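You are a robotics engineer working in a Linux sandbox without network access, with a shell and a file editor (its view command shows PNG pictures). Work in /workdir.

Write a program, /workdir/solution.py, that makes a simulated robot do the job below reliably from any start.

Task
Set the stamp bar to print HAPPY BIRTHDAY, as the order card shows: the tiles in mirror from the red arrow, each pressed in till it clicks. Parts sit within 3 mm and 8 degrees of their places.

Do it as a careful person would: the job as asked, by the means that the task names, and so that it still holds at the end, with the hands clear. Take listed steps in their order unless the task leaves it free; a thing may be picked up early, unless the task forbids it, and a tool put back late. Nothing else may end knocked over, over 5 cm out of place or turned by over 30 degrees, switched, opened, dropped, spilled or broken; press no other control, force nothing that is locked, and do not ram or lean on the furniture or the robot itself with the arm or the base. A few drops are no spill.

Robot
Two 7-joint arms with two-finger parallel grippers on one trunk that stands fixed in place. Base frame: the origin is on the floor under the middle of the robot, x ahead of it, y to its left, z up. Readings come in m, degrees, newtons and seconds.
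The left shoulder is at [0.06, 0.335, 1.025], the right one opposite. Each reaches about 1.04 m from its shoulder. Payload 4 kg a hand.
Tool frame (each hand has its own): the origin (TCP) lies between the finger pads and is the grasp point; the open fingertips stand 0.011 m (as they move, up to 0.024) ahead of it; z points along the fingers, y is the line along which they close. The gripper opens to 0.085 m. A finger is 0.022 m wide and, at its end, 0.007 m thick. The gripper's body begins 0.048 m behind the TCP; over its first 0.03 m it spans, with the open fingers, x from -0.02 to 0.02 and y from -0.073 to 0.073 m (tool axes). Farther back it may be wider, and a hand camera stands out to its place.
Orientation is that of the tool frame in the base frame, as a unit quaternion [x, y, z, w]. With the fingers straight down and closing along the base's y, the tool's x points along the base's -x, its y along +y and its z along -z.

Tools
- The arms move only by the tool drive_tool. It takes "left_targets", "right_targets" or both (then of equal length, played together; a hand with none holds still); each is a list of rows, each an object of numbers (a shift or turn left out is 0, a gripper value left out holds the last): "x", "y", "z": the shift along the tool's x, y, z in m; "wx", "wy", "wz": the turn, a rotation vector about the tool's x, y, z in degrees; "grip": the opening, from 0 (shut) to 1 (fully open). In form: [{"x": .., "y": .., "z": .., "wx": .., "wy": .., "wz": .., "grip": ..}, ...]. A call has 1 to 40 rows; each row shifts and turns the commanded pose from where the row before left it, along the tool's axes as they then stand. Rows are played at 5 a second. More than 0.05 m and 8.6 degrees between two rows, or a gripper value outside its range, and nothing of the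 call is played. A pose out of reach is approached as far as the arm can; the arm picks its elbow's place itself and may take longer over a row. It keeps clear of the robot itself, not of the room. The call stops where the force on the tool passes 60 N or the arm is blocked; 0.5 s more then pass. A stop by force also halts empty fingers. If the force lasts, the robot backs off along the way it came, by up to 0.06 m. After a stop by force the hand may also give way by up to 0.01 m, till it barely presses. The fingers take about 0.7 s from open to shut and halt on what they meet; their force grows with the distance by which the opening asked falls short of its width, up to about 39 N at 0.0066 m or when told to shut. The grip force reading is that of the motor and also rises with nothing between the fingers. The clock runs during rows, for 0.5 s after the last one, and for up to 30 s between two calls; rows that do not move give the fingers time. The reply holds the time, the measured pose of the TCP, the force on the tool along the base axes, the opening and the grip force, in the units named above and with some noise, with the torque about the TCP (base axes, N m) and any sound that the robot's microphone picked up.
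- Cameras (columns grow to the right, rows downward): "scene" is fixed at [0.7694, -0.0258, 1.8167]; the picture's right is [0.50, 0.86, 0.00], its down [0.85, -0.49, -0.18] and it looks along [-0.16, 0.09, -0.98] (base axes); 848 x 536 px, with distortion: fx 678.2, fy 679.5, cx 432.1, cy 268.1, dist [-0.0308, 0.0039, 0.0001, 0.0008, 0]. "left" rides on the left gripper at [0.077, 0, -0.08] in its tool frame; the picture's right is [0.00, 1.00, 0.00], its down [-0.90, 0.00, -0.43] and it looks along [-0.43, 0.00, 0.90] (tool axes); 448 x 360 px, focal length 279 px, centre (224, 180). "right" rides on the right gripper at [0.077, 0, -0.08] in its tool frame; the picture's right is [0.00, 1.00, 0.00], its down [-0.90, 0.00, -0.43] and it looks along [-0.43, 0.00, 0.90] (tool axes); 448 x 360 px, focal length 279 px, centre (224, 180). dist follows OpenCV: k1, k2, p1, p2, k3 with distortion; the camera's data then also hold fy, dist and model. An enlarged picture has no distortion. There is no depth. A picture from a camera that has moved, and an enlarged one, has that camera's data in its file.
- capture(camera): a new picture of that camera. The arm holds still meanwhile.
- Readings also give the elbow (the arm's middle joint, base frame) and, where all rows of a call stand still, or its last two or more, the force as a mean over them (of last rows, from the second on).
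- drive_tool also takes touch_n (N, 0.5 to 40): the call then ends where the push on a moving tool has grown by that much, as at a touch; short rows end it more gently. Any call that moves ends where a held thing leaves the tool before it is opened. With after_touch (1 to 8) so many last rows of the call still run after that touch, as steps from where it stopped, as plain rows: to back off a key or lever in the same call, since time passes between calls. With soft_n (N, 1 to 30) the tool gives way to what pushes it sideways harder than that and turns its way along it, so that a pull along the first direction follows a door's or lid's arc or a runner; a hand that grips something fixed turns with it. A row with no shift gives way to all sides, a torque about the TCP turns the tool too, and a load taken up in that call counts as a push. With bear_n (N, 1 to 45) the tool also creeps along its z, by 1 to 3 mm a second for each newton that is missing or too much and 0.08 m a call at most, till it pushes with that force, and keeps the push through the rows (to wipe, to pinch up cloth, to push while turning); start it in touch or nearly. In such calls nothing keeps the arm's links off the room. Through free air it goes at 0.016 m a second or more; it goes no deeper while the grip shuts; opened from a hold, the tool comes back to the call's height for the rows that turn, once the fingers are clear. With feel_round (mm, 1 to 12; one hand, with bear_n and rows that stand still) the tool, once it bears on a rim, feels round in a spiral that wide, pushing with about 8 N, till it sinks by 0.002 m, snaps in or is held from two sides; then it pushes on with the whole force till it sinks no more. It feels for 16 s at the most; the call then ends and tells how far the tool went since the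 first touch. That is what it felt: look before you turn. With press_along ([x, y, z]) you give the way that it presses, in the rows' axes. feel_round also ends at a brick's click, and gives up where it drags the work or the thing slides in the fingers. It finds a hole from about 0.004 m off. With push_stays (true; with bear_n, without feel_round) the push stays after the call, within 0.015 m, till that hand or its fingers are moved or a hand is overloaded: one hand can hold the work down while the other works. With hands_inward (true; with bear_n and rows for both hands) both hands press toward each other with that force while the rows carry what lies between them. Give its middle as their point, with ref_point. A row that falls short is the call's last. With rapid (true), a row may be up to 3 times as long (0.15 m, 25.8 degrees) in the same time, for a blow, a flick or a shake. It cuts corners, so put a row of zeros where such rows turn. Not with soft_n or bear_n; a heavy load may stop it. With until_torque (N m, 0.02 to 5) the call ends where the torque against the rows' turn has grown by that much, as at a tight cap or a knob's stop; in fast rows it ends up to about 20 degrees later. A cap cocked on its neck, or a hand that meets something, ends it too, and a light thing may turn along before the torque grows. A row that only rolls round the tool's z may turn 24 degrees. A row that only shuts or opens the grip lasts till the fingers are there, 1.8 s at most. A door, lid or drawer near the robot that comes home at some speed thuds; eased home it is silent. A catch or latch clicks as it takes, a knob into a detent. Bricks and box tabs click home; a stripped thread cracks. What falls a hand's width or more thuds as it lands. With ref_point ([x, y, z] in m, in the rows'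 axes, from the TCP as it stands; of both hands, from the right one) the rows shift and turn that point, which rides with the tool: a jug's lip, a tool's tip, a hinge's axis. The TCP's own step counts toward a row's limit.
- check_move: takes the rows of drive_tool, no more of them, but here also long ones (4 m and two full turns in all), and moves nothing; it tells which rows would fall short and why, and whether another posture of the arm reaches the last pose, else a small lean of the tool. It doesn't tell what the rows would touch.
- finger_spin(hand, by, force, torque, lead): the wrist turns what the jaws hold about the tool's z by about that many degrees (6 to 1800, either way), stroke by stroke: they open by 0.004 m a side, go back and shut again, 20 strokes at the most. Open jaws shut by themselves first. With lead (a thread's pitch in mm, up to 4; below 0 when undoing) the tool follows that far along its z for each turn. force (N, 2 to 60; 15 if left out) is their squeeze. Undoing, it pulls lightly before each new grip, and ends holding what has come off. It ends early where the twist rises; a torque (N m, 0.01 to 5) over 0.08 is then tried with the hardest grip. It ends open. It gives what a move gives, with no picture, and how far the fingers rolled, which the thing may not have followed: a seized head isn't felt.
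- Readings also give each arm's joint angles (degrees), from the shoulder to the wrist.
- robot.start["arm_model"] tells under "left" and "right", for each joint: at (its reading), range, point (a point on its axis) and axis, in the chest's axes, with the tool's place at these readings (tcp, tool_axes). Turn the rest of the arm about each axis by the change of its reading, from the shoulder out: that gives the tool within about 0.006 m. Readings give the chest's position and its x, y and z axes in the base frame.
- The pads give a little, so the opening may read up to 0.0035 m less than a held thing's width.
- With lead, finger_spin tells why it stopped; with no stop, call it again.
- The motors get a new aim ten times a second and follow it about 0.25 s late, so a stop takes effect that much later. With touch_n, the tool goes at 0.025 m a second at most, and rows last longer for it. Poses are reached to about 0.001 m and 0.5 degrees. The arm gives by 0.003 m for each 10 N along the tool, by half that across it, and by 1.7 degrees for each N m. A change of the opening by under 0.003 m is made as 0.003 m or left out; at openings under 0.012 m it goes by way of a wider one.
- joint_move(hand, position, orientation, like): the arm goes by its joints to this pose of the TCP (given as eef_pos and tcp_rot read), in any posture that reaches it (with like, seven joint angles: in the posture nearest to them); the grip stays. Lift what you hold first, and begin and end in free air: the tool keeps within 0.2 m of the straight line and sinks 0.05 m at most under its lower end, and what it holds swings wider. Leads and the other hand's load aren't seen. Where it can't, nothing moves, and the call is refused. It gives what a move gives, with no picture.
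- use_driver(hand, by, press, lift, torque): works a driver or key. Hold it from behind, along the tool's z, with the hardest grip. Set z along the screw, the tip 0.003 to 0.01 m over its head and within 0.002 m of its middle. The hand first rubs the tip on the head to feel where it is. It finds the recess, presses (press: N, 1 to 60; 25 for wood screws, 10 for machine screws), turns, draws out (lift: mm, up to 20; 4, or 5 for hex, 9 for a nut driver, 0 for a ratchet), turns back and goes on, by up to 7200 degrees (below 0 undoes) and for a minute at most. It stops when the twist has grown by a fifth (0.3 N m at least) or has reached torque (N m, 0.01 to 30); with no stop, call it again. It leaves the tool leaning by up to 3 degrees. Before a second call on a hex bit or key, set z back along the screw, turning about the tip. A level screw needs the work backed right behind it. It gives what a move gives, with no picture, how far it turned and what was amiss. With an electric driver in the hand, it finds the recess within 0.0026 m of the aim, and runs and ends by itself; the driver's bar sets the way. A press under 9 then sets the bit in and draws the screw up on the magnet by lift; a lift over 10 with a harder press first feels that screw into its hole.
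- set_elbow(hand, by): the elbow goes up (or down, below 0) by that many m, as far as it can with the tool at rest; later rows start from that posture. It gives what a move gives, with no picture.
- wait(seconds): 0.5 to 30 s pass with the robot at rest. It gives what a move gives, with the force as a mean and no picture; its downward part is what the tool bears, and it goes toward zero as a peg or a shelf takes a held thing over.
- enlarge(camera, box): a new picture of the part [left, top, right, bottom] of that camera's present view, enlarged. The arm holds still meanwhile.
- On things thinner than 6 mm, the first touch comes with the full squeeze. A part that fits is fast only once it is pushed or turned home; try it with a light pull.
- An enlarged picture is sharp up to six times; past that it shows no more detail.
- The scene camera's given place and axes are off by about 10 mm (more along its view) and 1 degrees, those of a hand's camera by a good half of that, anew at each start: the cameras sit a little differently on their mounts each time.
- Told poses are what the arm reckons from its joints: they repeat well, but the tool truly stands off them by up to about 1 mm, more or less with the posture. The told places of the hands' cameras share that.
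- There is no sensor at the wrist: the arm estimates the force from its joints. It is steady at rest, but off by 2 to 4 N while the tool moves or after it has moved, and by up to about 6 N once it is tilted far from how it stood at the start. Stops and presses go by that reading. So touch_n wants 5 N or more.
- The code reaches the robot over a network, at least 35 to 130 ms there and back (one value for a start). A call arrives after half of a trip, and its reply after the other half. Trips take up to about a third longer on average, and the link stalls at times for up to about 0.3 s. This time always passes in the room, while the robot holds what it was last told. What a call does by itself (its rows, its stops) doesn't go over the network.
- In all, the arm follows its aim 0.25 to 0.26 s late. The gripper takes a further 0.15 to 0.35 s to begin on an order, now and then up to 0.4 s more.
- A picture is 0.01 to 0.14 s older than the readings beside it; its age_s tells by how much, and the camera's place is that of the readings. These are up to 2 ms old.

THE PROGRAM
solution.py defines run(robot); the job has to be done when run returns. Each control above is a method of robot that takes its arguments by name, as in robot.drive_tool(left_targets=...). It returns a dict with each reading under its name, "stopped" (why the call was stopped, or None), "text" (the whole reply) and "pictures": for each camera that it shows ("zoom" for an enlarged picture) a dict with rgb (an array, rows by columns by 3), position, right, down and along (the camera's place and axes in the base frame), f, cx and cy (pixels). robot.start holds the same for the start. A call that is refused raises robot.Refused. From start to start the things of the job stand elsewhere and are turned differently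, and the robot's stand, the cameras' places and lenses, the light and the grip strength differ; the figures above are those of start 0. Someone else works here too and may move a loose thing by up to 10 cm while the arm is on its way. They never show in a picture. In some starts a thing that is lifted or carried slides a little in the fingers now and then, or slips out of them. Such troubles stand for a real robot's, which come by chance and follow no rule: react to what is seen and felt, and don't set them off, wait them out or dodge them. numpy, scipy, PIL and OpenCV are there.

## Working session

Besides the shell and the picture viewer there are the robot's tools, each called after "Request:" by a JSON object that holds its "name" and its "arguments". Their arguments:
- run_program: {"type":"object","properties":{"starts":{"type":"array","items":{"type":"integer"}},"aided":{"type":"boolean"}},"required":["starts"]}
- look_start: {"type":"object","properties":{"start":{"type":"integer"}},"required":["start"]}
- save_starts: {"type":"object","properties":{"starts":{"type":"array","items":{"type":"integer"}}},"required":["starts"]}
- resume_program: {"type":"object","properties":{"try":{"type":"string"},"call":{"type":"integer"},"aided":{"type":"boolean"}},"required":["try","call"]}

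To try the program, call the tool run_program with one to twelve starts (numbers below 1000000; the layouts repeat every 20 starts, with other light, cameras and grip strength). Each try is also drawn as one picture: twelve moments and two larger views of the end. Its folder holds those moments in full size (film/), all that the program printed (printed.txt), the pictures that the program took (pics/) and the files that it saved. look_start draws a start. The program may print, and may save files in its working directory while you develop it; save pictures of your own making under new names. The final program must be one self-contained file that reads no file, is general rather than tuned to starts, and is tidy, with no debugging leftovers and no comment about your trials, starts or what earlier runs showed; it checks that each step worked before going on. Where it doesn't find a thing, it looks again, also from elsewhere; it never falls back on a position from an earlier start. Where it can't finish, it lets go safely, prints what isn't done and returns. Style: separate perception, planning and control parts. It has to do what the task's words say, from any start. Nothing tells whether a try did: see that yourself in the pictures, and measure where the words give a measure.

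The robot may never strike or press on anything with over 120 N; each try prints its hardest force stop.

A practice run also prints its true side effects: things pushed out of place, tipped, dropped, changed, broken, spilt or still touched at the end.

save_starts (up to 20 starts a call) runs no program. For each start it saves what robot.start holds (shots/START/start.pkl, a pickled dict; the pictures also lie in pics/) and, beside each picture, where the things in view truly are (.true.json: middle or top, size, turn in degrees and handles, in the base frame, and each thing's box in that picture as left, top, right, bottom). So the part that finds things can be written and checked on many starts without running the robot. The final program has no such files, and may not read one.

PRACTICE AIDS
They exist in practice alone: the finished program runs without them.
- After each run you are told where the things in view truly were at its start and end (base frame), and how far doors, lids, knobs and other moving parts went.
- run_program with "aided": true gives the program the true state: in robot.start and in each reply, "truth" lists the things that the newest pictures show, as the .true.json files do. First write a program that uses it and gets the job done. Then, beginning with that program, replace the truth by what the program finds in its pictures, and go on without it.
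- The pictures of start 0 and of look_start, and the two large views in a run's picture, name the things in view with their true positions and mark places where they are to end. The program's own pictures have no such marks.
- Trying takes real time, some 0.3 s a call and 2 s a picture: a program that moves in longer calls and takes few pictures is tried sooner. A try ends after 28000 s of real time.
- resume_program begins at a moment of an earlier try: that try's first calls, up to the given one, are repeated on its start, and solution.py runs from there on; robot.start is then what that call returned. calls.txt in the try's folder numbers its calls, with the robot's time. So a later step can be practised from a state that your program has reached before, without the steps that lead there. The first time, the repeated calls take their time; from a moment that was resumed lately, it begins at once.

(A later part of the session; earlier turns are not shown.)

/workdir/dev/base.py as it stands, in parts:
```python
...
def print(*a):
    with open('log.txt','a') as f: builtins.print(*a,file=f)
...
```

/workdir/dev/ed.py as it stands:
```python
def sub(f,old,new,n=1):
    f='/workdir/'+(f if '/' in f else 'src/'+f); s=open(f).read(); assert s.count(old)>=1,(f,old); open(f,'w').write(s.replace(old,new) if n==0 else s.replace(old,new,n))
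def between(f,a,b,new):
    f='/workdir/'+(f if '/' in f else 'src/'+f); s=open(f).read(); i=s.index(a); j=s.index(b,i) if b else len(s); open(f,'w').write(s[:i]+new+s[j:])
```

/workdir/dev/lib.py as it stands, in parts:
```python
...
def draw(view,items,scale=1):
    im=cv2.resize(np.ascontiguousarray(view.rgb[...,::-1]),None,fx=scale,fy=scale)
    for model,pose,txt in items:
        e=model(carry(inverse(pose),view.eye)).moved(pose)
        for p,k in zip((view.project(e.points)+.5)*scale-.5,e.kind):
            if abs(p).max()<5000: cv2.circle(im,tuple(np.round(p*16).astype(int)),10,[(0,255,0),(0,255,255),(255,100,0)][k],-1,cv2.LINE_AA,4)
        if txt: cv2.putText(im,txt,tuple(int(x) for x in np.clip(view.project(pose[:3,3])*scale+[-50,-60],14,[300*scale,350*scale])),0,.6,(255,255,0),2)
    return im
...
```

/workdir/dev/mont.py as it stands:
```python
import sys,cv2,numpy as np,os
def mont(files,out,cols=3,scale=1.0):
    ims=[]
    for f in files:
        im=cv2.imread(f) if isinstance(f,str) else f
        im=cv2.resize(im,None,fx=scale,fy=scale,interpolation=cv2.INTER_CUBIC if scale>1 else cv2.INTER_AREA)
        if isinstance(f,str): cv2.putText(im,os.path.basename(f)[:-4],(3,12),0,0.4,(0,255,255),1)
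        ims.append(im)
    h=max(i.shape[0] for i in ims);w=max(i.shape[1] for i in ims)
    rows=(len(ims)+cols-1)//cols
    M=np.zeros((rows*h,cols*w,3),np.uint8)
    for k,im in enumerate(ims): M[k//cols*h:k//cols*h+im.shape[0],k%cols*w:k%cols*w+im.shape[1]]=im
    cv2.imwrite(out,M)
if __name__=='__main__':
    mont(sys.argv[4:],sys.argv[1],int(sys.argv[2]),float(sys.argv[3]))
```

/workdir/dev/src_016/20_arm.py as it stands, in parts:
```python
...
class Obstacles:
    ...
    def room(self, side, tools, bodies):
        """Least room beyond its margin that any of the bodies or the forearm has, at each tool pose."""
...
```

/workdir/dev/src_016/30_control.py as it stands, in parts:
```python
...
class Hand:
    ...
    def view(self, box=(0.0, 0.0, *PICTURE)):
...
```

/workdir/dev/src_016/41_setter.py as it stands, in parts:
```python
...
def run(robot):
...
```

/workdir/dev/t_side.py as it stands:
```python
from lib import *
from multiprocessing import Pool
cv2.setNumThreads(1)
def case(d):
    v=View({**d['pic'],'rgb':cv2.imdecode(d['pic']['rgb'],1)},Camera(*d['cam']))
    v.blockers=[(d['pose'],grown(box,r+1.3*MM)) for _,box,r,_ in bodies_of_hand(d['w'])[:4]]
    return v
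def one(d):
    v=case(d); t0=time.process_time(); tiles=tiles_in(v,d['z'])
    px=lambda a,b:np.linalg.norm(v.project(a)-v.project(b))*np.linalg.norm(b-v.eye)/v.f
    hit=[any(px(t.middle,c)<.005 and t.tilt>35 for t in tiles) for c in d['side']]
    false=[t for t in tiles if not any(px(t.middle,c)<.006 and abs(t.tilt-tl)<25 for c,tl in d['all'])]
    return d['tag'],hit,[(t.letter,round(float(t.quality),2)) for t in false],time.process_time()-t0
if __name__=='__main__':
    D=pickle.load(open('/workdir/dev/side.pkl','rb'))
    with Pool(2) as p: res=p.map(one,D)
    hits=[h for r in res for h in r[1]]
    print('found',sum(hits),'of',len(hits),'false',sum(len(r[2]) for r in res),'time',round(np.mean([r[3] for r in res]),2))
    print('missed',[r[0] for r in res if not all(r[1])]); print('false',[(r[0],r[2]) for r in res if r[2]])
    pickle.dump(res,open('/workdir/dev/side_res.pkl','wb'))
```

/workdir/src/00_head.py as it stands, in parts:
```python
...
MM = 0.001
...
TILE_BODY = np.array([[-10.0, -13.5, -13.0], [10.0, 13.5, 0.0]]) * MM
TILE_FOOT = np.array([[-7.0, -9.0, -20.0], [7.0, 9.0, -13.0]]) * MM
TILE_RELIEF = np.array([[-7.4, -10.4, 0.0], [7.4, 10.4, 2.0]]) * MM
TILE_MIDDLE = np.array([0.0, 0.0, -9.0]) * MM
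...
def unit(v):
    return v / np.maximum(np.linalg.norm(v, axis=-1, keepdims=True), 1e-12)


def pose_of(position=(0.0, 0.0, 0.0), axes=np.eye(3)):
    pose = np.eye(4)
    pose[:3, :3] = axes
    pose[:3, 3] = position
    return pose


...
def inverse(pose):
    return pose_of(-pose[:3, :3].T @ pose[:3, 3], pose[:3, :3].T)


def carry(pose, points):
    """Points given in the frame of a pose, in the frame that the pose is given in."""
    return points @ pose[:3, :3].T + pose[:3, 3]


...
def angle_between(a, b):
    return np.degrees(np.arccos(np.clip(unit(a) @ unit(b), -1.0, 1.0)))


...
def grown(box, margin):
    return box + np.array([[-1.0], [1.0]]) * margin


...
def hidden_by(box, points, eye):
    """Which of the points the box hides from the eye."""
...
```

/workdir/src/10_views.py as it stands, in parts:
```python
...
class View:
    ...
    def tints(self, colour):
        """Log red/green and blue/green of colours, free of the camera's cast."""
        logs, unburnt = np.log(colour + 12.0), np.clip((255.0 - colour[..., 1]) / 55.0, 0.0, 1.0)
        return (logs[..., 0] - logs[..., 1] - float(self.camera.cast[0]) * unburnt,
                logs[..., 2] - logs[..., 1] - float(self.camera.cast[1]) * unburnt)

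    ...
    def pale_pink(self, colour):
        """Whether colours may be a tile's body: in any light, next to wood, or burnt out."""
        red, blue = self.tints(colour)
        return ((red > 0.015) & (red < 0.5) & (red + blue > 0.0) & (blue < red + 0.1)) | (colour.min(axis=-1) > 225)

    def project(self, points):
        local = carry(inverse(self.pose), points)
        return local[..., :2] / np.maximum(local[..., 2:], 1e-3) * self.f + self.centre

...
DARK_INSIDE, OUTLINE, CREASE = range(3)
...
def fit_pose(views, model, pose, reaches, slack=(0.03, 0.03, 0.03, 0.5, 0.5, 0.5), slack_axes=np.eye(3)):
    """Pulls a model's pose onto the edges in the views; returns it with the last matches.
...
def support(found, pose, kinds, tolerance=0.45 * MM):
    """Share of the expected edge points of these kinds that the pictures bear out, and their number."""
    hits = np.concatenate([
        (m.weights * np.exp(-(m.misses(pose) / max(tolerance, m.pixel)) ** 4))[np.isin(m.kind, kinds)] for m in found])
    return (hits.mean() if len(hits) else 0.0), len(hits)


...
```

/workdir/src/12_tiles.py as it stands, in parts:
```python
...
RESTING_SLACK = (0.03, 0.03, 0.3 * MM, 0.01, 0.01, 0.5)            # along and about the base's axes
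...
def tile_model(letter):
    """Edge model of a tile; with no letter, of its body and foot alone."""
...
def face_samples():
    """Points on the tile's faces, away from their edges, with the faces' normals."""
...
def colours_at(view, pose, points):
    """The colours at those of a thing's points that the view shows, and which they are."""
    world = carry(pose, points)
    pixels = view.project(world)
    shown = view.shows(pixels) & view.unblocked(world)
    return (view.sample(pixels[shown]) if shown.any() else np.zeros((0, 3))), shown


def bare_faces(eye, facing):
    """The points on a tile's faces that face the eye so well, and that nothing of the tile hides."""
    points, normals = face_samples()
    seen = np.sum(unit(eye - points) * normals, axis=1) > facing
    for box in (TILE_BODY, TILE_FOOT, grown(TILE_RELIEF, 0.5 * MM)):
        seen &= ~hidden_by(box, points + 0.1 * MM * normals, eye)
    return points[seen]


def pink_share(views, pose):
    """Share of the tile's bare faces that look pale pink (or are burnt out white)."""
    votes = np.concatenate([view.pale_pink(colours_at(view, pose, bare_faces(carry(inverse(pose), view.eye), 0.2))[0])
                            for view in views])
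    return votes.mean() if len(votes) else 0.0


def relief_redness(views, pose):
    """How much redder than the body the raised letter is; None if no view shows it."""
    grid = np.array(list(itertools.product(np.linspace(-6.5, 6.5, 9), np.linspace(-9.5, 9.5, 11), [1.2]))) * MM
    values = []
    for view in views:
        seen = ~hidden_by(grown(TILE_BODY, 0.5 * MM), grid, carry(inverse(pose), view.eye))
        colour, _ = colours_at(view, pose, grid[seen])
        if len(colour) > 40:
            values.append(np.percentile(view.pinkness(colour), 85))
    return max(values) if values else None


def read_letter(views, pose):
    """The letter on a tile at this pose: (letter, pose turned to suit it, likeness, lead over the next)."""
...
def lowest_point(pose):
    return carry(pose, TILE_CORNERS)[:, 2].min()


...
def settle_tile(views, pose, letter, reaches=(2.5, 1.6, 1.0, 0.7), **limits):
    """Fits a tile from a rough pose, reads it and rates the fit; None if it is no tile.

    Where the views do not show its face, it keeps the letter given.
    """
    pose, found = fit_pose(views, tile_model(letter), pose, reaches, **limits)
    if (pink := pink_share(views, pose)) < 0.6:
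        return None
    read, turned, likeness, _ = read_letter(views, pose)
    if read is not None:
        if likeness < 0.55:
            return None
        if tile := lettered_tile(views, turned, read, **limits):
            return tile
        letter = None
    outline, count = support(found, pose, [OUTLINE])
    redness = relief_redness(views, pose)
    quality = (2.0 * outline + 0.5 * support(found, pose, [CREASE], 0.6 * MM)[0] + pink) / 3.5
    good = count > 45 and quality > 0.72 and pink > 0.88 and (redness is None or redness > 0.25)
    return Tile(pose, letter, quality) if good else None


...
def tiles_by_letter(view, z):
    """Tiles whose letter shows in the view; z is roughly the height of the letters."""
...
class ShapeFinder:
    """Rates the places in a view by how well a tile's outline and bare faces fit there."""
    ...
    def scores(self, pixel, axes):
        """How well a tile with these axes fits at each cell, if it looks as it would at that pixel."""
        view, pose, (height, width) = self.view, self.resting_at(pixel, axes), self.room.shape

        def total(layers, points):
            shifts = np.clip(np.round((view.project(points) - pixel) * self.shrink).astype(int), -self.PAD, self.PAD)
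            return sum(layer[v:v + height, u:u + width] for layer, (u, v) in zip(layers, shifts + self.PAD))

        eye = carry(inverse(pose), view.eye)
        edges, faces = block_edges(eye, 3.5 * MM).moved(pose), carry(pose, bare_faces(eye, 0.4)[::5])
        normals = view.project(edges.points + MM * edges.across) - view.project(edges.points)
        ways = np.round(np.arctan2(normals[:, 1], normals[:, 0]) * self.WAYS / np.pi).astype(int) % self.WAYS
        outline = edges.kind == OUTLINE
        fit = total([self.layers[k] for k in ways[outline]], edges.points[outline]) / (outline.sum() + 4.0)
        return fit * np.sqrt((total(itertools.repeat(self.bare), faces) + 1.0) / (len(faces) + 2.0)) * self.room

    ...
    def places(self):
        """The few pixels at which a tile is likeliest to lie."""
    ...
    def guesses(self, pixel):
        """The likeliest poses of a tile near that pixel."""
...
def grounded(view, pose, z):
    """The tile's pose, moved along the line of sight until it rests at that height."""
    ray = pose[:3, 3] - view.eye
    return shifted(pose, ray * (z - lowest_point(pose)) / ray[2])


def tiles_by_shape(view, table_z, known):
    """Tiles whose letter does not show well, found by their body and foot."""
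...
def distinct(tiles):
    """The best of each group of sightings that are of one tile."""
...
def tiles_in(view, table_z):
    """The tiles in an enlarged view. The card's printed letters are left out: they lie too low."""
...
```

View /workdir/dev/m.png

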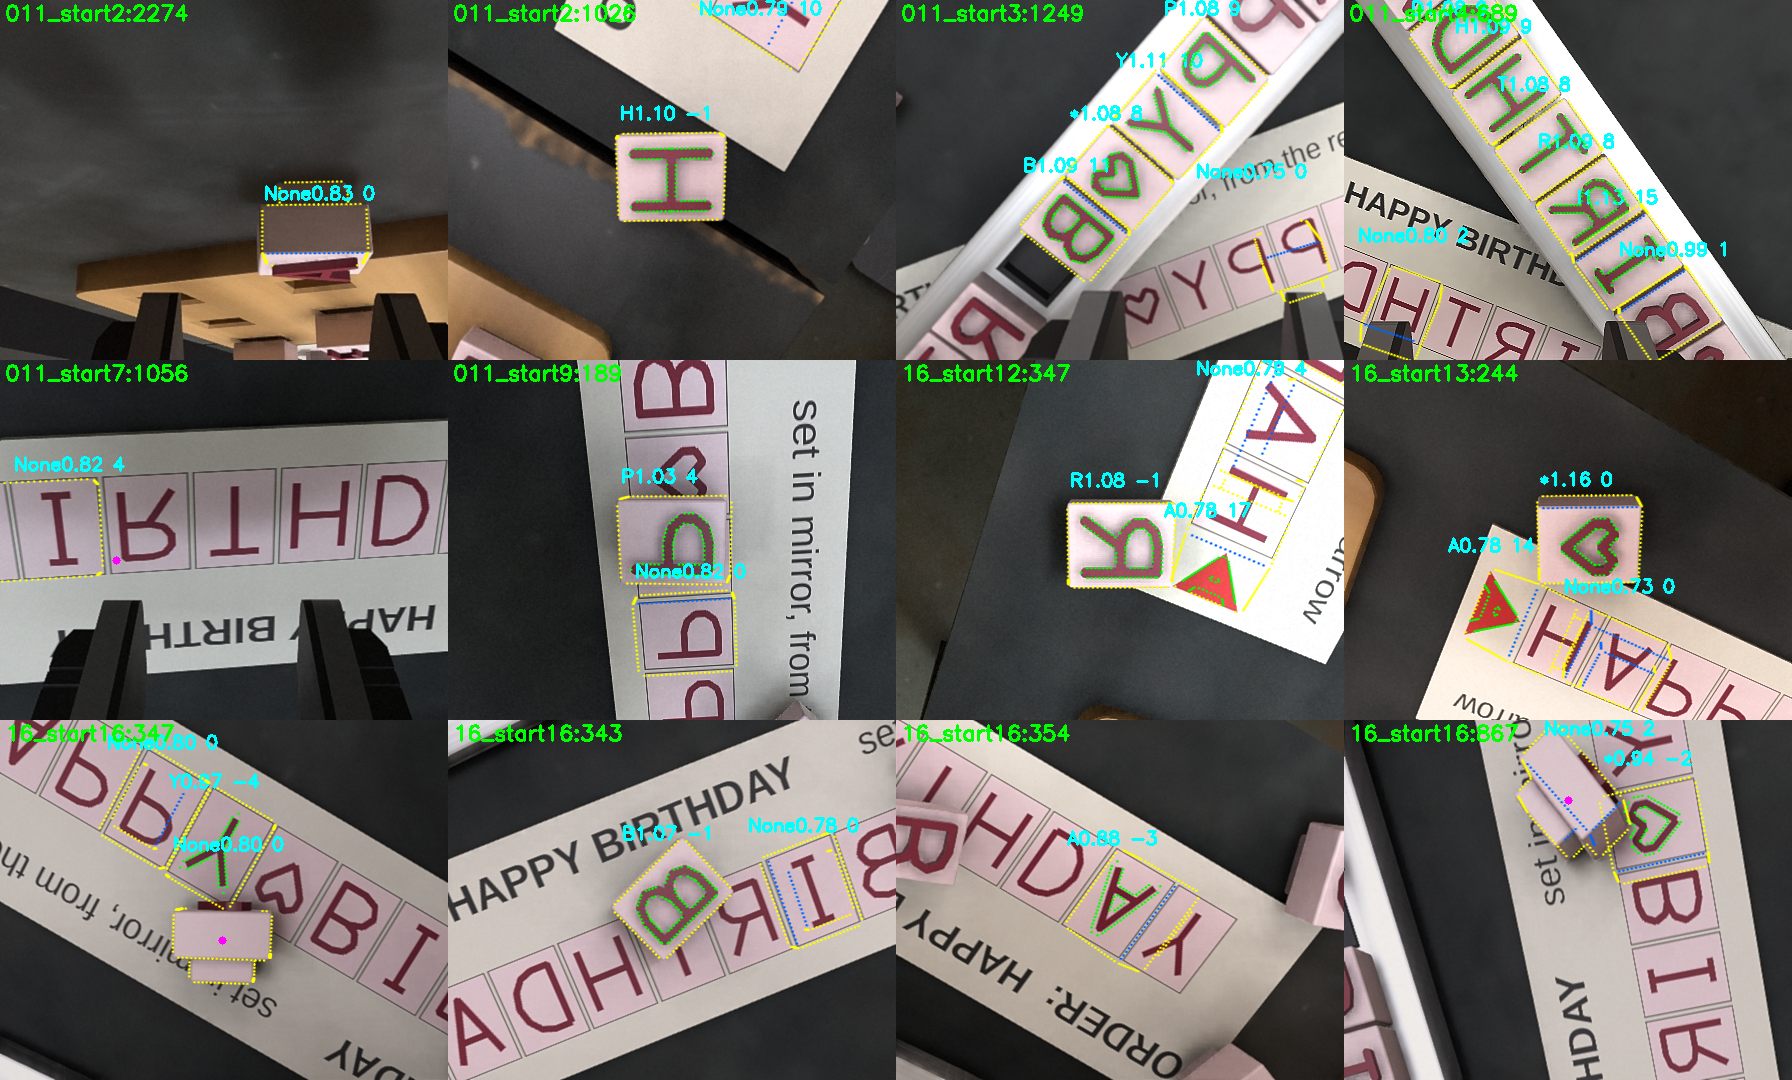

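```bash
cd /workdir; cat > dev/t.py <<'EOF'
from t_side import *
def stains(view,pose):
    points,normals=face_samples(); eye=carry(inverse(pose),view.eye)
    B=bare_faces(eye,.3); idx=[np.nonzero((points==b).all(1))[0][0] for b in B]; N=normals[idx]
    c,shown=colours_at(view,pose,B); N=N[shown]; red=view.tints(c)[0]; out=[]
    for n in np.unique(N,axis=0):
        r=red[(N==n).all(1)]; out+=list(r-np.median(r)>.15)
    return np.mean(out) if out else 0,len(out)
def one(d):
    v=case(d); tiles=[t for t in tiles_in(v,d['z']) if not t.letter]
    px=lambda a,b:np.linalg.norm(v.project(a)-v.project(b))*np.linalg.norm(b-v.eye)/v.f
    return [(any(px(t.middle,c)<.006 and abs(t.tilt-tl)<25 for c,tl in d['all']),d['tag'],round(t.quality,2),*stains(v,t.pose),round(unit(carry(inverse(t.pose),v.eye))[2],2),round(pink_share([v],t.pose),2)) for t in tiles]
if __name__=='__main__':
    D=pickle.load(open('/workdir/dev/side.pkl','rb'))
    with Pool(2) as p: res=sorted(sum(p.map(one,D),[]))
    for r in res: print(int(r[0]),r[1],'q %.2f stain %.2f n %d eye %.2f pink %.2f'%r[2:])
EOF
cd dev; OMP_NUM_THREADS=1 python t.py
```

```text
0 011_start2:1026 q 0.79 stain 0.11 n 37 eye 0.72 pink 0.95
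0 011_start2:1450 q 0.99 stain 0.00 n 51 eye 0.85 pink 1.00
0 011_start2:2274 q 0.83 stain 0.00 n 58 eye 0.16 pink 0.98
0 011_start3:1249 q 0.75 stain 0.16 n 51 eye 0.32 pink 0.94
0 011_start4:689 q 0.80 stain 0.00 n 15 eye 0.82 pink 1.00
0 011_start7:1056 q 0.82 stain 0.00 n 22 eye 0.99 pink 1.00
0 011_start9:189 q 0.82 stain 0.00 n 25 eye 0.97 pink 1.00
0 16_start12:347 q 0.79 stain 0.14 n 133 eye -0.93 pink 0.92
0 16_start13:244 q 0.73 stain 0.13 n 150 eye -0.90 pink 0.89
0 16_start16:343 q 0.78 stain 0.05 n 75 eye -0.98 pink 0.97
0 16_start16:347 q 0.80 stain 0.14 n 88 eye -0.99 pink 0.80
1 010_start1:109 q 0.99 stain 0.00 n 20 eye 0.96 pink 1.00
1 010_start1:125 q 0.84 stain 0.05 n 41 eye 0.89 pink 0.95
1 010_start3:111 q 0.95 stain 0.00 n 134 eye -0.34 pink 1.00
1 010_start3:130 q 0.84 stain 0.00 n 76 eye -0.10 pink 1.00
1 010_start3:438 q 0.89 stain 0.00 n 134 eye 0.14 pink 1.00
1 010_start3:509 q 0.89 stain 0.02 n 48 eye 0.85 pink 0.91
1 010_start3:93 q 0.96 stain 0.00 n 76 eye -0.24 pink 1.00
1 010_start3:94 q 0.95 stain 0.00 n 76 eye -0.24 pink 1.00
1 010_start3:98 q 0.98 stain 0.00 n 22 eye 0.98 pink 1.00
1 010_start6:484 q 0.97 stain 0.00 n 80 eye 0.35 pink 1.00
1 011_start3:111 q 0.93 stain 0.00 n 101 eye -0.34 pink 1.00
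1 011_start3:114 q 0.73 stain 0.00 n 52 eye -0.15 pink 0.94
1 011_start3:130 q 0.84 stain 0.00 n 76 eye -0.10 pink 1.00
1 011_start3:571 q 0.73 stain 0.00 n 55 eye -0.32 pink 0.98
1 011_start3:578 q 0.78 stain 0.13 n 76 eye -0.21 pink 0.99
1 011_start3:586 q 0.98 stain 0.00 n 76 eye 0.06 pink 1.00
1 011_start3:650 q 0.88 stain 0.00 n 129 eye 0.16 pink 1.00
1 011_start3:676 q 0.91 stain 0.00 n 134 eye 0.09 pink 1.00
1 011_start3:758 q 0.91 stain 0.00 n 101 eye 0.34 pink 1.00
1 011_start3:94 q 0.72 stain 0.14 n 58 eye -0.20 pink 1.00
1 011_start3:94 q 0.95 stain 0.00 n 76 eye -0.23 pink 1.00
1 011_start3:940 q 0.77 stain 0.13 n 76 eye -0.22 pink 0.97
1 011_start4:258 q 0.98 stain 0.00 n 78 eye 0.72 pink 1.00
1 011_start4:689 q 0.99 stain 0.17 n 18 eye 0.98 pink 1.00
1 011_start7:142 q 0.99 stain 0.00 n 76 eye 0.01 pink 1.00
1 011_start7:154 q 0.85 stain 0.00 n 76 eye -0.02 pink 1.00
1 16_start13:112 q 0.98 stain 0.00 n 101 eye 0.40 pink 1.00
1 16_start13:93 q 0.96 stain 0.00 n 129 eye 0.17 pink 1.00
1 16_start14:105 q 0.97 stain 0.00 n 76 eye -0.30 pink 1.00
1 16_start14:126 q 0.97 stain 0.00 n 76 eye -0.15 pink 1.00
1 16_start16:274 q 0.80 stain 0.00 n 76 eye -0.09 pink 1.00
1 16_start16:280 q 0.97 stain 0.00 n 154 eye -0.42 pink 1.00
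1 16_start16:302 q 0.78 stain 0.00 n 76 eye -0.11 pink 1.00
1 16_start16:347 q 0.80 stain 0.00 n 76 eye 0.02 pink 1.00
1 16_start16:357 q 0.92 stain 0.00 n 82 eye 0.09 pink 1.00
1 16_start16:360 q 0.91 stain 0.00 n 96 eye 0.09 pink 1.00
1 16_start16:375 q 0.90 stain 0.00 n 76 eye 0.04 pink 1.00
1 16_start16:392 q 0.92 stain 0.00 n 89 eye 0.09 pink 1.00
1 16_start16:393 q 0.91 stain 0.00 n 76 eye 0.09 pink 1.00
1 16_start16:394 q 0.92 stain 0.00 n 76 eye 0.08 pink 1.00
1 16_start16:414 q 0.82 stain 0.00 n 76 eye -0.04 pink 1.00
1 16_start16:480 q 0.77 stain 0.00 n 76 eye 0.03 pink 1.00
1 16_start16:516 q 0.88 stain 0.00 n 76 eye 0.24 pink 1.00
1 16_start16:809 q 0.83 stain 0.00 n 76 eye -0.04 pink 1.00
1 16_start16:867 q 0.75 stain 0.05 n 134 eye -0.16 pink 0.98
```

```bash
cd /workdir; cat > dev/e.py <<'EOF'
exec(open('/workdir/dev/ed.py').read())
between('12_tiles.py','def bare_faces(','def relief_redness(','''def bare_faces(eye, facing):
    """The points, with their normals, on the faces that face the eye so well and that nothing of the tile hides."""
    points, normals = face_samples()
    seen = np.sum(unit(eye - points) * normals, axis=1) > facing
    for box in (TILE_BODY, TILE_FOOT, grown(TILE_RELIEF, 0.5 * MM)):
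        seen &= ~hidden_by(box, points + 0.1 * MM * normals, eye)
    return points[seen], normals[seen]


def pink_share(views, pose):
    """Share of the tile's bare faces that look an even pale pink (or are burnt out white)."""
    votes = []
    for view in views:
        points, normals = bare_faces(carry(inverse(pose), view.eye), 0.2)
        colour, shown = colours_at(view, pose, points)
        for face in (colour[normals[shown, axis] != 0] for axis in range(3)):
            if len(face):
                red, _ = view.tints(face)
                votes += list(view.pale_pink(face) & (red < np.median(red) + 0.17))
    return np.mean(votes) if votes else 0.0


''')
sub('12_tiles.py','bare_faces(eye, 0.4)[::5])','bare_faces(eye, 0.4)[0][::5])')
sub('12_tiles.py','quality > 0.72 and pink > 0.88 and','quality > 0.72 and pink > 0.9 and')
EOF
python dev/e.py; cd dev; OMP_NUM_THREADS=1 python t_side.py; cat t_tiles.py | head -40
```

```text
found 65 of 76 false 18 time 1.51
missed ['010_start3:114', '010_start3:109', '011_start3:940', '011_start3:109', '011_start3:578', '011_start7:1056', '011_start7:736', '011_start7:874', '16_start16:417', '16_start16:874', '16_start16:482']
false [('010_start3:98', [('L', 1.16)]), ('010_start6:131', [('E', 1.17)]), ('011_start2:1450', [(None, 0.99)]), ('011_start2:2274', [(None, 0.83)]), ('011_start2:327', [('A', 1.09)]), ('011_start4:689', [(None, 0.8)]), ('011_start4:105', [('M', 1.14)]), ('011_start7:1056', [(None, 0.82)]), ('011_start9:189', [(None, 0.82)]), ('16_start12:347', [('A', 0.78), (None, 0.75)]), ('16_start13:244', [('A', 0.78)]), ('16_start16:347', [('Y', 0.97), (None, 0.79)]), ('16_start16:867', [('*', 0.94)]), ('16_start16:480', [('Y', 0.97)]), ('16_start16:343', [(None, 0.77)]), ('16_start16:354', [('A', 0.88)])]
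exec(open('/workdir/dev/lib.py').read())
for f in sys.argv[1:]:
    d,cams,V=load_survey(f); bar,mo=pickle.load(open(f.replace('survey','cal'),'rb'))
    for h in cams: cams[h].mount=mo[h]
    TR={tuple(x['centre']):x for v in V if v.truth for x in v.truth if x['name']=='stamp tile'}; TR=list(TR.values()); C=np.array([x['centre'] for x in TR])
    t=time.time(); res={i:[] for i in range(len(TR))}; ims=[]; miss=[]; false=[]
    for n,v in enumerate(v for v in V if v.tag=='zoom'):
        T=tiles_in(v,TABLE_Z); got=set()
        im=draw(v,[(tile_model(x.letter),x.pose,f'{x.letter} {x.quality:.2f} {x.tilt:.0f}') for x in T]); cv2.putText(im,str(n),(3,350),0,.8,(0,0,255),2)
        for x in T:
            dd=np.linalg.norm(C-x.middle,axis=1); i=dd.argmin()
            if dd[i]>.012: false.append(f'{n}:{x.letter} {x.quality:.2f} {x.tilt:.0f} {x.middle.round(3)}'); ims.append(im); continue
            got.add(i); res[i].append(f"{n}:{x.letter} q{x.quality:.2f} d{dd[i]*1000:.1f} t{x.tilt:.0f} y{(yaw_of(x.pose)-TR[i]['yaw']+180)%360-180:.0f}")
            if abs(x.tilt-TR[i]['tilt'])>8 or dd[i]>.006: ims.append(im)
        px=v.project(C); 
        for i in np.nonzero(v.shows(px,60))[0]:
            if i not in got: res[i].append(f'{n}:MISS'); ims.append(im)
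    print(f,time.time()-t,'false',false)
    for i,r in res.items(): print(TR[i]['centre'][:2],TR[i]['tilt'],' | '.join(r))
    if ims: mont(ims[:15],'dev/m_'+f.split('/')[1]+'.png',5,.7)
```

```bash
cd /workdir; cat > dev/t.py <<'EOF'
from t_side import *
import lib
D={d['tag']:d for d in pickle.load(open('/workdir/dev/side.pkl','rb'))}
ims=[]
for tag in sys.argv[1:]:
    d=D[tag]; v=case(d); c=d['side'][0]; print(tag,v.project(c).round())
    known=[t for t in tiles_by_letter(v,d['z']+.021) if -0.006 < t.lowest - d['z'] < 0.045]
    f=ShapeFinder(v,d['z'],known); items=[]
    for pixel in f.places():
      print(' place',pixel.round())
      if np.linalg.norm(pixel-v.project(c))<50:
       for pose in f.guesses(pixel)[:6]:
        p,found=fit_pose([v],tile_model(None),pose,(3,2.2,1.5),RESTING_SLACK,pose[:3,:3].T)
        p,found=fit_pose([v],tile_model(None),p,(1.5,1,.7)); rd=read_letter([v],p)
        px=np.linalg.norm(v.project(carry(p,TILE_MIDDLE))-v.project(c))
        o=support(found,p,[OUTLINE])
        print('   t%.0f->t%.0f px %.0f low %.0f pink %.2f out %.2f %d crease %.2f'%(angle_between(pose[:3,2],Z),angle_between(p[:3,2],Z),px,(lowest_point(p)-d['z'])*1000,pink_share([v],p),*o,support(found,p,[CREASE],.0006)[0]),rd[0],round(rd[2],2),relief_redness([v],p))
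        items.append((o[0],p))
    cc=np.clip((v.project(c)*2).astype(int),[200,180],[696,540])
    ims.append(draw(v,[(tile_model(None),max(items,key=lambda e:e[0])[1],'')] if items else [],2)[cc[1]-180:cc[1]+180,cc[0]-200:cc[0]+200])
while len(ims)%4: ims.append(ims[0]*0)
cv2.imwrite('/workdir/dev/m.png',np.vstack([np.hstack(ims[k:k+4]) for k in range(0,len(ims),4)]))
EOF
cd dev; python t.py 011_start3:940 011_start3:578 16_start16:417 16_start16:482 | cut -c1-130
```

```text
011_start3:940 [228. 180.]
 place [233. 183.]
   t90->t95 px 5 low -1 pink 0.87 out 0.86 125 crease 0.00 None 0.0 None
   t28->t20 px 7 low -1 pink 0.84 out 0.59 94 crease 0.23 V 0.13 0.016384948
   t52->t55 px 3 low -6 pink 0.87 out 0.53 97 crease 0.10 L 0.22 0.02060538
   t90->t86 px 13 low -4 pink 0.98 out 0.43 101 crease 0.17 None 0.0 0.05465257
   t25->t27 px 9 low -9 pink 0.78 out 0.49 94 crease 0.17 L 0.13 0.004472723
   t25->t24 px 1 low -10 pink 0.78 out 0.53 94 crease 0.11 L 0.18 0.009772414
011_start3:578 [232. 173.]
 place [237. 168.]
   t90->t93 px 5 low -1 pink 0.88 out 0.88 124 crease 0.00 None 0.0 None
   t90->t90 px 14 low -0 pink 0.97 out 0.46 110 crease 0.00 None 0.0 0.050582666
   t52->t50 px 1 low 0 pink 0.83 out 0.46 96 crease 0.06 L 0.21 0.025514817
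   t28->t22 px 8 low 6 pink 0.86 out 0.59 94 crease 0.57 V 0.18 0.048767094
   t180->t176 px 3 low -4 pink 0.97 out 0.39 129 crease 0.35 None 0.0 None
   t90->t87 px 3 low 12 pink 0.95 out 0.45 115 crease 0.00 None 0.0 None
16_start16:417 [325. 259.]
 place [319. 261.]
   t90->t86 px 6 low 5 pink 0.95 out 0.35 86 crease 0.00 None 0.0 0.52111536
   t90->t88 px 9 low -0 pink 1.00 out 0.62 129 crease 0.00 None 0.0 0.77244717
   t52->t51 px 6 low 3 pink 0.82 out 0.57 95 crease 0.11 P 0.25 0.080518894
   t90->t93 px 17 low 2 pink 0.88 out 0.39 129 crease 0.90 None 0.0 -0.017436596
   t90->t82 px 12 low -4 pink 0.97 out 0.35 101 crease 0.00 None 0.0 -0.047767702
   t180->t179 px 17 low -2 pink 0.86 out 0.34 124 crease 0.00 None 0.0 None
 place [216. 181.]
 place [271. 322.]
16_start16:482 [179. 261.]
 place [180. 260.]
   t90->t91 px 8 low 5 pink 0.99 out 0.50 107 crease 0.00 None 0.0 0.79987586
   t90->t92 px 20 low 6 pink 0.88 out 0.43 108 crease 0.00 None 0.0 0.11534831
   t90->t91 px 13 low 5 pink 0.90 out 0.55 114 crease 0.00 None 0.0 0.09904841
   t90->t88 px 5 low 2 pink 0.98 out 0.55 114 crease 0.00 None 0.0 None
   t90->t89 px 3 low 3 pink 0.91 out 0.51 112 crease 0.00 None 0.0 None
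   t90->t89 px 12 low 13 pink 0.88 out 0.51 115 crease 0.00 None 0.0 None
 place [ 63. 132.]
 place [308. 187.]
```

View /workdir/dev/m.png

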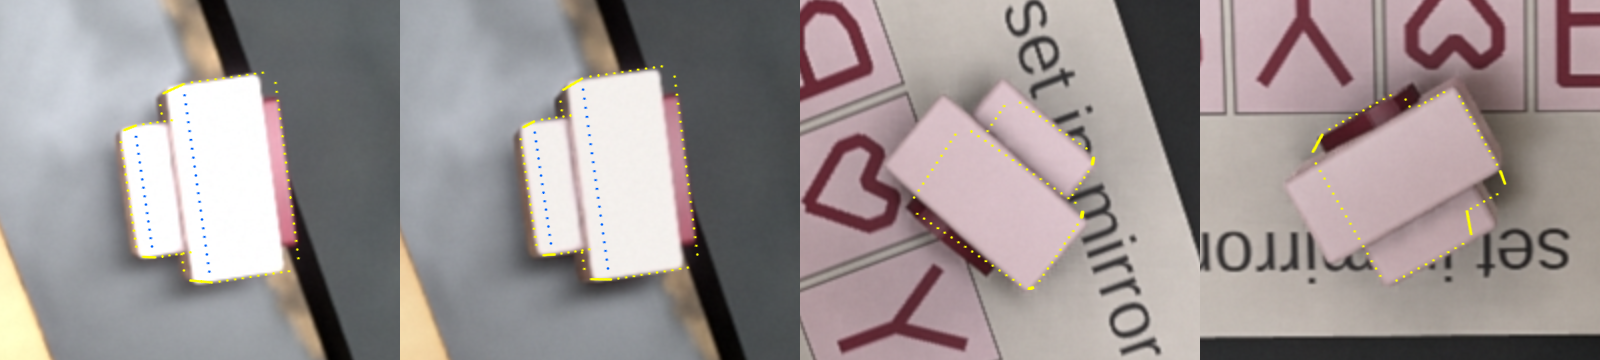

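```bash
cd /workdir; cat > dev/e.py <<'EOF'
exec(open('/workdir/dev/ed.py').read())
between('12_tiles.py','def tiles_by_shape(','def distinct(','''def tiles_by_shape(view, table_z, known):
    """Tiles whose letter does not show well, found by their body and foot."""
    def rested(pose, reaches):
        pose, found = fit_pose([view], tile_model(None), pose, reaches, RESTING_SLACK, pose[:3, :3].T)
        return support(found, pose, [OUTLINE], 0.6 * MM)[0] * pink_share([view], pose), pose

    finder, tiles = ShapeFinder(view, table_z, known), []
    for pixel in finder.places() if finder.room.any() else ():
        fits = sorted((rested(pose, (3.0, 2.2, 1.5)) for pose in finder.guesses(pixel)), key=lambda fit: -fit[0])
        fits += [rested(grounded(view, pose @ pose_of(2.0 * MM * way), table_z), (1.5, 1.2))
                 for _, pose in fits[:2] for way in (Y, -Y, Z, -Z)]
        for _, pose in sorted(fits, key=lambda fit: -fit[0])[:5]:
            if tile := settle_tile([view], pose, None, (1.5, 1.0, 0.7)):
                if not tile.letter and -0.015 < tile.lowest - table_z < 0.0:
                    tile.pose = grounded(view, tile.pose, table_z)
                tiles.append(tile)
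                if tile.quality > 0.95:
                    break
    return tiles


''')
EOF
python dev/e.py; cd dev; OMP_NUM_THREADS=1 python t_side.py; cat > t.py <<'EOF'
from t_side import *
import cProfile,pstats
D=pickle.load(open('/workdir/dev/side.pkl','rb'))[::12]
cProfile.run('for d in D: one(d)','/tmp/p'); pstats.Stats('/tmp/p').sort_stats('cumtime').print_stats(22)
EOF
OMP_NUM_THREADS=1 python t.py | cut -c1-130 | tail -28
```

```text
found 67 of 76 false 20 time 1.72
missed ['010_start3:114', '010_start3:109', '011_start3:109', '011_start7:1056', '011_start7:736', '011_start7:874', '16_start16:302', '16_start16:874', '16_start16:482']
false [('010_start3:98', [('L', 1.16)]), ('010_start6:131', [('E', 1.17)]), ('011_start2:1450', [(None, 0.99)]), ('011_start2:2274', [(None, 0.9)]), ('011_start2:327', [('A', 1.09)]), ('011_start4:689', [(None, 0.94)]), ('011_start4:105', [('M', 1.14)]), ('011_start7:1056', [(None, 0.82)]), ('011_start9:189', [(None, 0.82)]), ('16_start11:462', [(None, 0.79)]), ('16_start12:347', [('A', 0.78), (None, 0.75)]), ('16_start13:244', [('A', 0.78)]), ('16_start14:536', [(None, 0.79)]), ('16_start16:347', [('Y', 0.97)]), ('16_start16:867', [('*', 0.94), (None, 0.81)]), ('16_start16:480', [('Y', 0.97)]), ('16_start16:343', [(None, 0.83)]), ('16_start16:354', [('A', 0.88)])]
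   Ordered by: cumulative time
   List reduced from 404 to 22 due to restriction <22>

   ncalls  tottime  percall  cumtime  percall filename:lineno(function)
        1    0.000    0.000   38.038   38.038 {built-in method builtins.exec}
        1    0.000    0.000   38.038   38.038 <string>:1(<module>)
       16    0.001    0.000   38.038    2.377 /workdir/dev/t_side.py:8(one)
       16    0.001    0.000   37.939    2.371 /workdir/src/12_tiles.py:480(tiles_in)
       16    0.008    0.001   27.164    1.698 /workdir/src/12_tiles.py:450(tiles_by_shape)
     7980    1.220    0.000   17.801    0.002 /workdir/src/12_tiles.py:401(scores)
       30    0.191    0.006   14.396    0.480 /workdir/src/12_tiles.py:435(guesses)
      247    0.007    0.000   13.054    0.053 /workdir/src/12_tiles.py:259(settle_tile)
       16    0.014    0.001   10.772    0.673 /workdir/src/12_tiles.py:334(tiles_by_letter)
      975    0.543    0.001   10.071    0.010 /workdir/src/10_views.py:197(fit_pose)
    10970    1.456    0.000    7.775    0.001 /workdir/src/12_tiles.py:89(block_edges)
      424    0.686    0.002    7.297    0.017 /workdir/src/12_tiles.py:174(read_letter)
     2990    0.984    0.000    6.837    0.002 /workdir/src/10_views.py:161(match_edges)
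    15960    0.227    0.000    6.665    0.000 /workdir/src/12_tiles.py:405(total)
       58    0.010    0.000    6.576    0.113 /workdir/src/12_tiles.py:243(lettered_tile)
    15960    4.537    0.000    5.414    0.000 {built-in method builtins.sum}
    11598    1.727    0.000    5.161    0.000 /workdir/src/12_tiles.py:30(relief_clearance)
      540    0.009    0.000    4.896    0.009 /workdir/src/12_tiles.py:452(rested)
   487012    4.133    0.000    4.133    0.000 {method 'reduce' of 'numpy.ufunc' objects}
    67653    1.968    0.000    4.062    0.000 /workdir/src/00_head.py:159(hidden_by)
       46    0.021    0.000    4.014    0.087 /workdir/src/12_tiles.py:425(places)
    23137    0.499    0.000    3.507    0.000 /workdir/src/10_views.py:127(seen_from)
```

```bash
cd /workdir && wc -l src/*.py && ls runs | tail -30
```

```text
   167 src/00_head.py
   246 src/10_views.py
   172 src/11_bar.py
   558 src/12_tiles.py
    65 src/13_cloud.py
    94 src/14_table.py
   160 src/20_arm.py
   289 src/21_grasps.py
   237 src/30_control.py
   259 src/40_scout.py
   295 src/41_setter.py
  2542 total
003_start0
004_start0
005_start17
005_start3
006_start0
007_start0
008_start0
009_start0
010_start0
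010_start1
010_start3
010_start6
011_start10
011_start2
011_start3
011_start4
011_start5
011_start7
011_start8
011_start9
012_start4
013_start4
014_start4
015_start4
016_start11
016_start12
016_start13
016_start14
016_start15
016_start16
```

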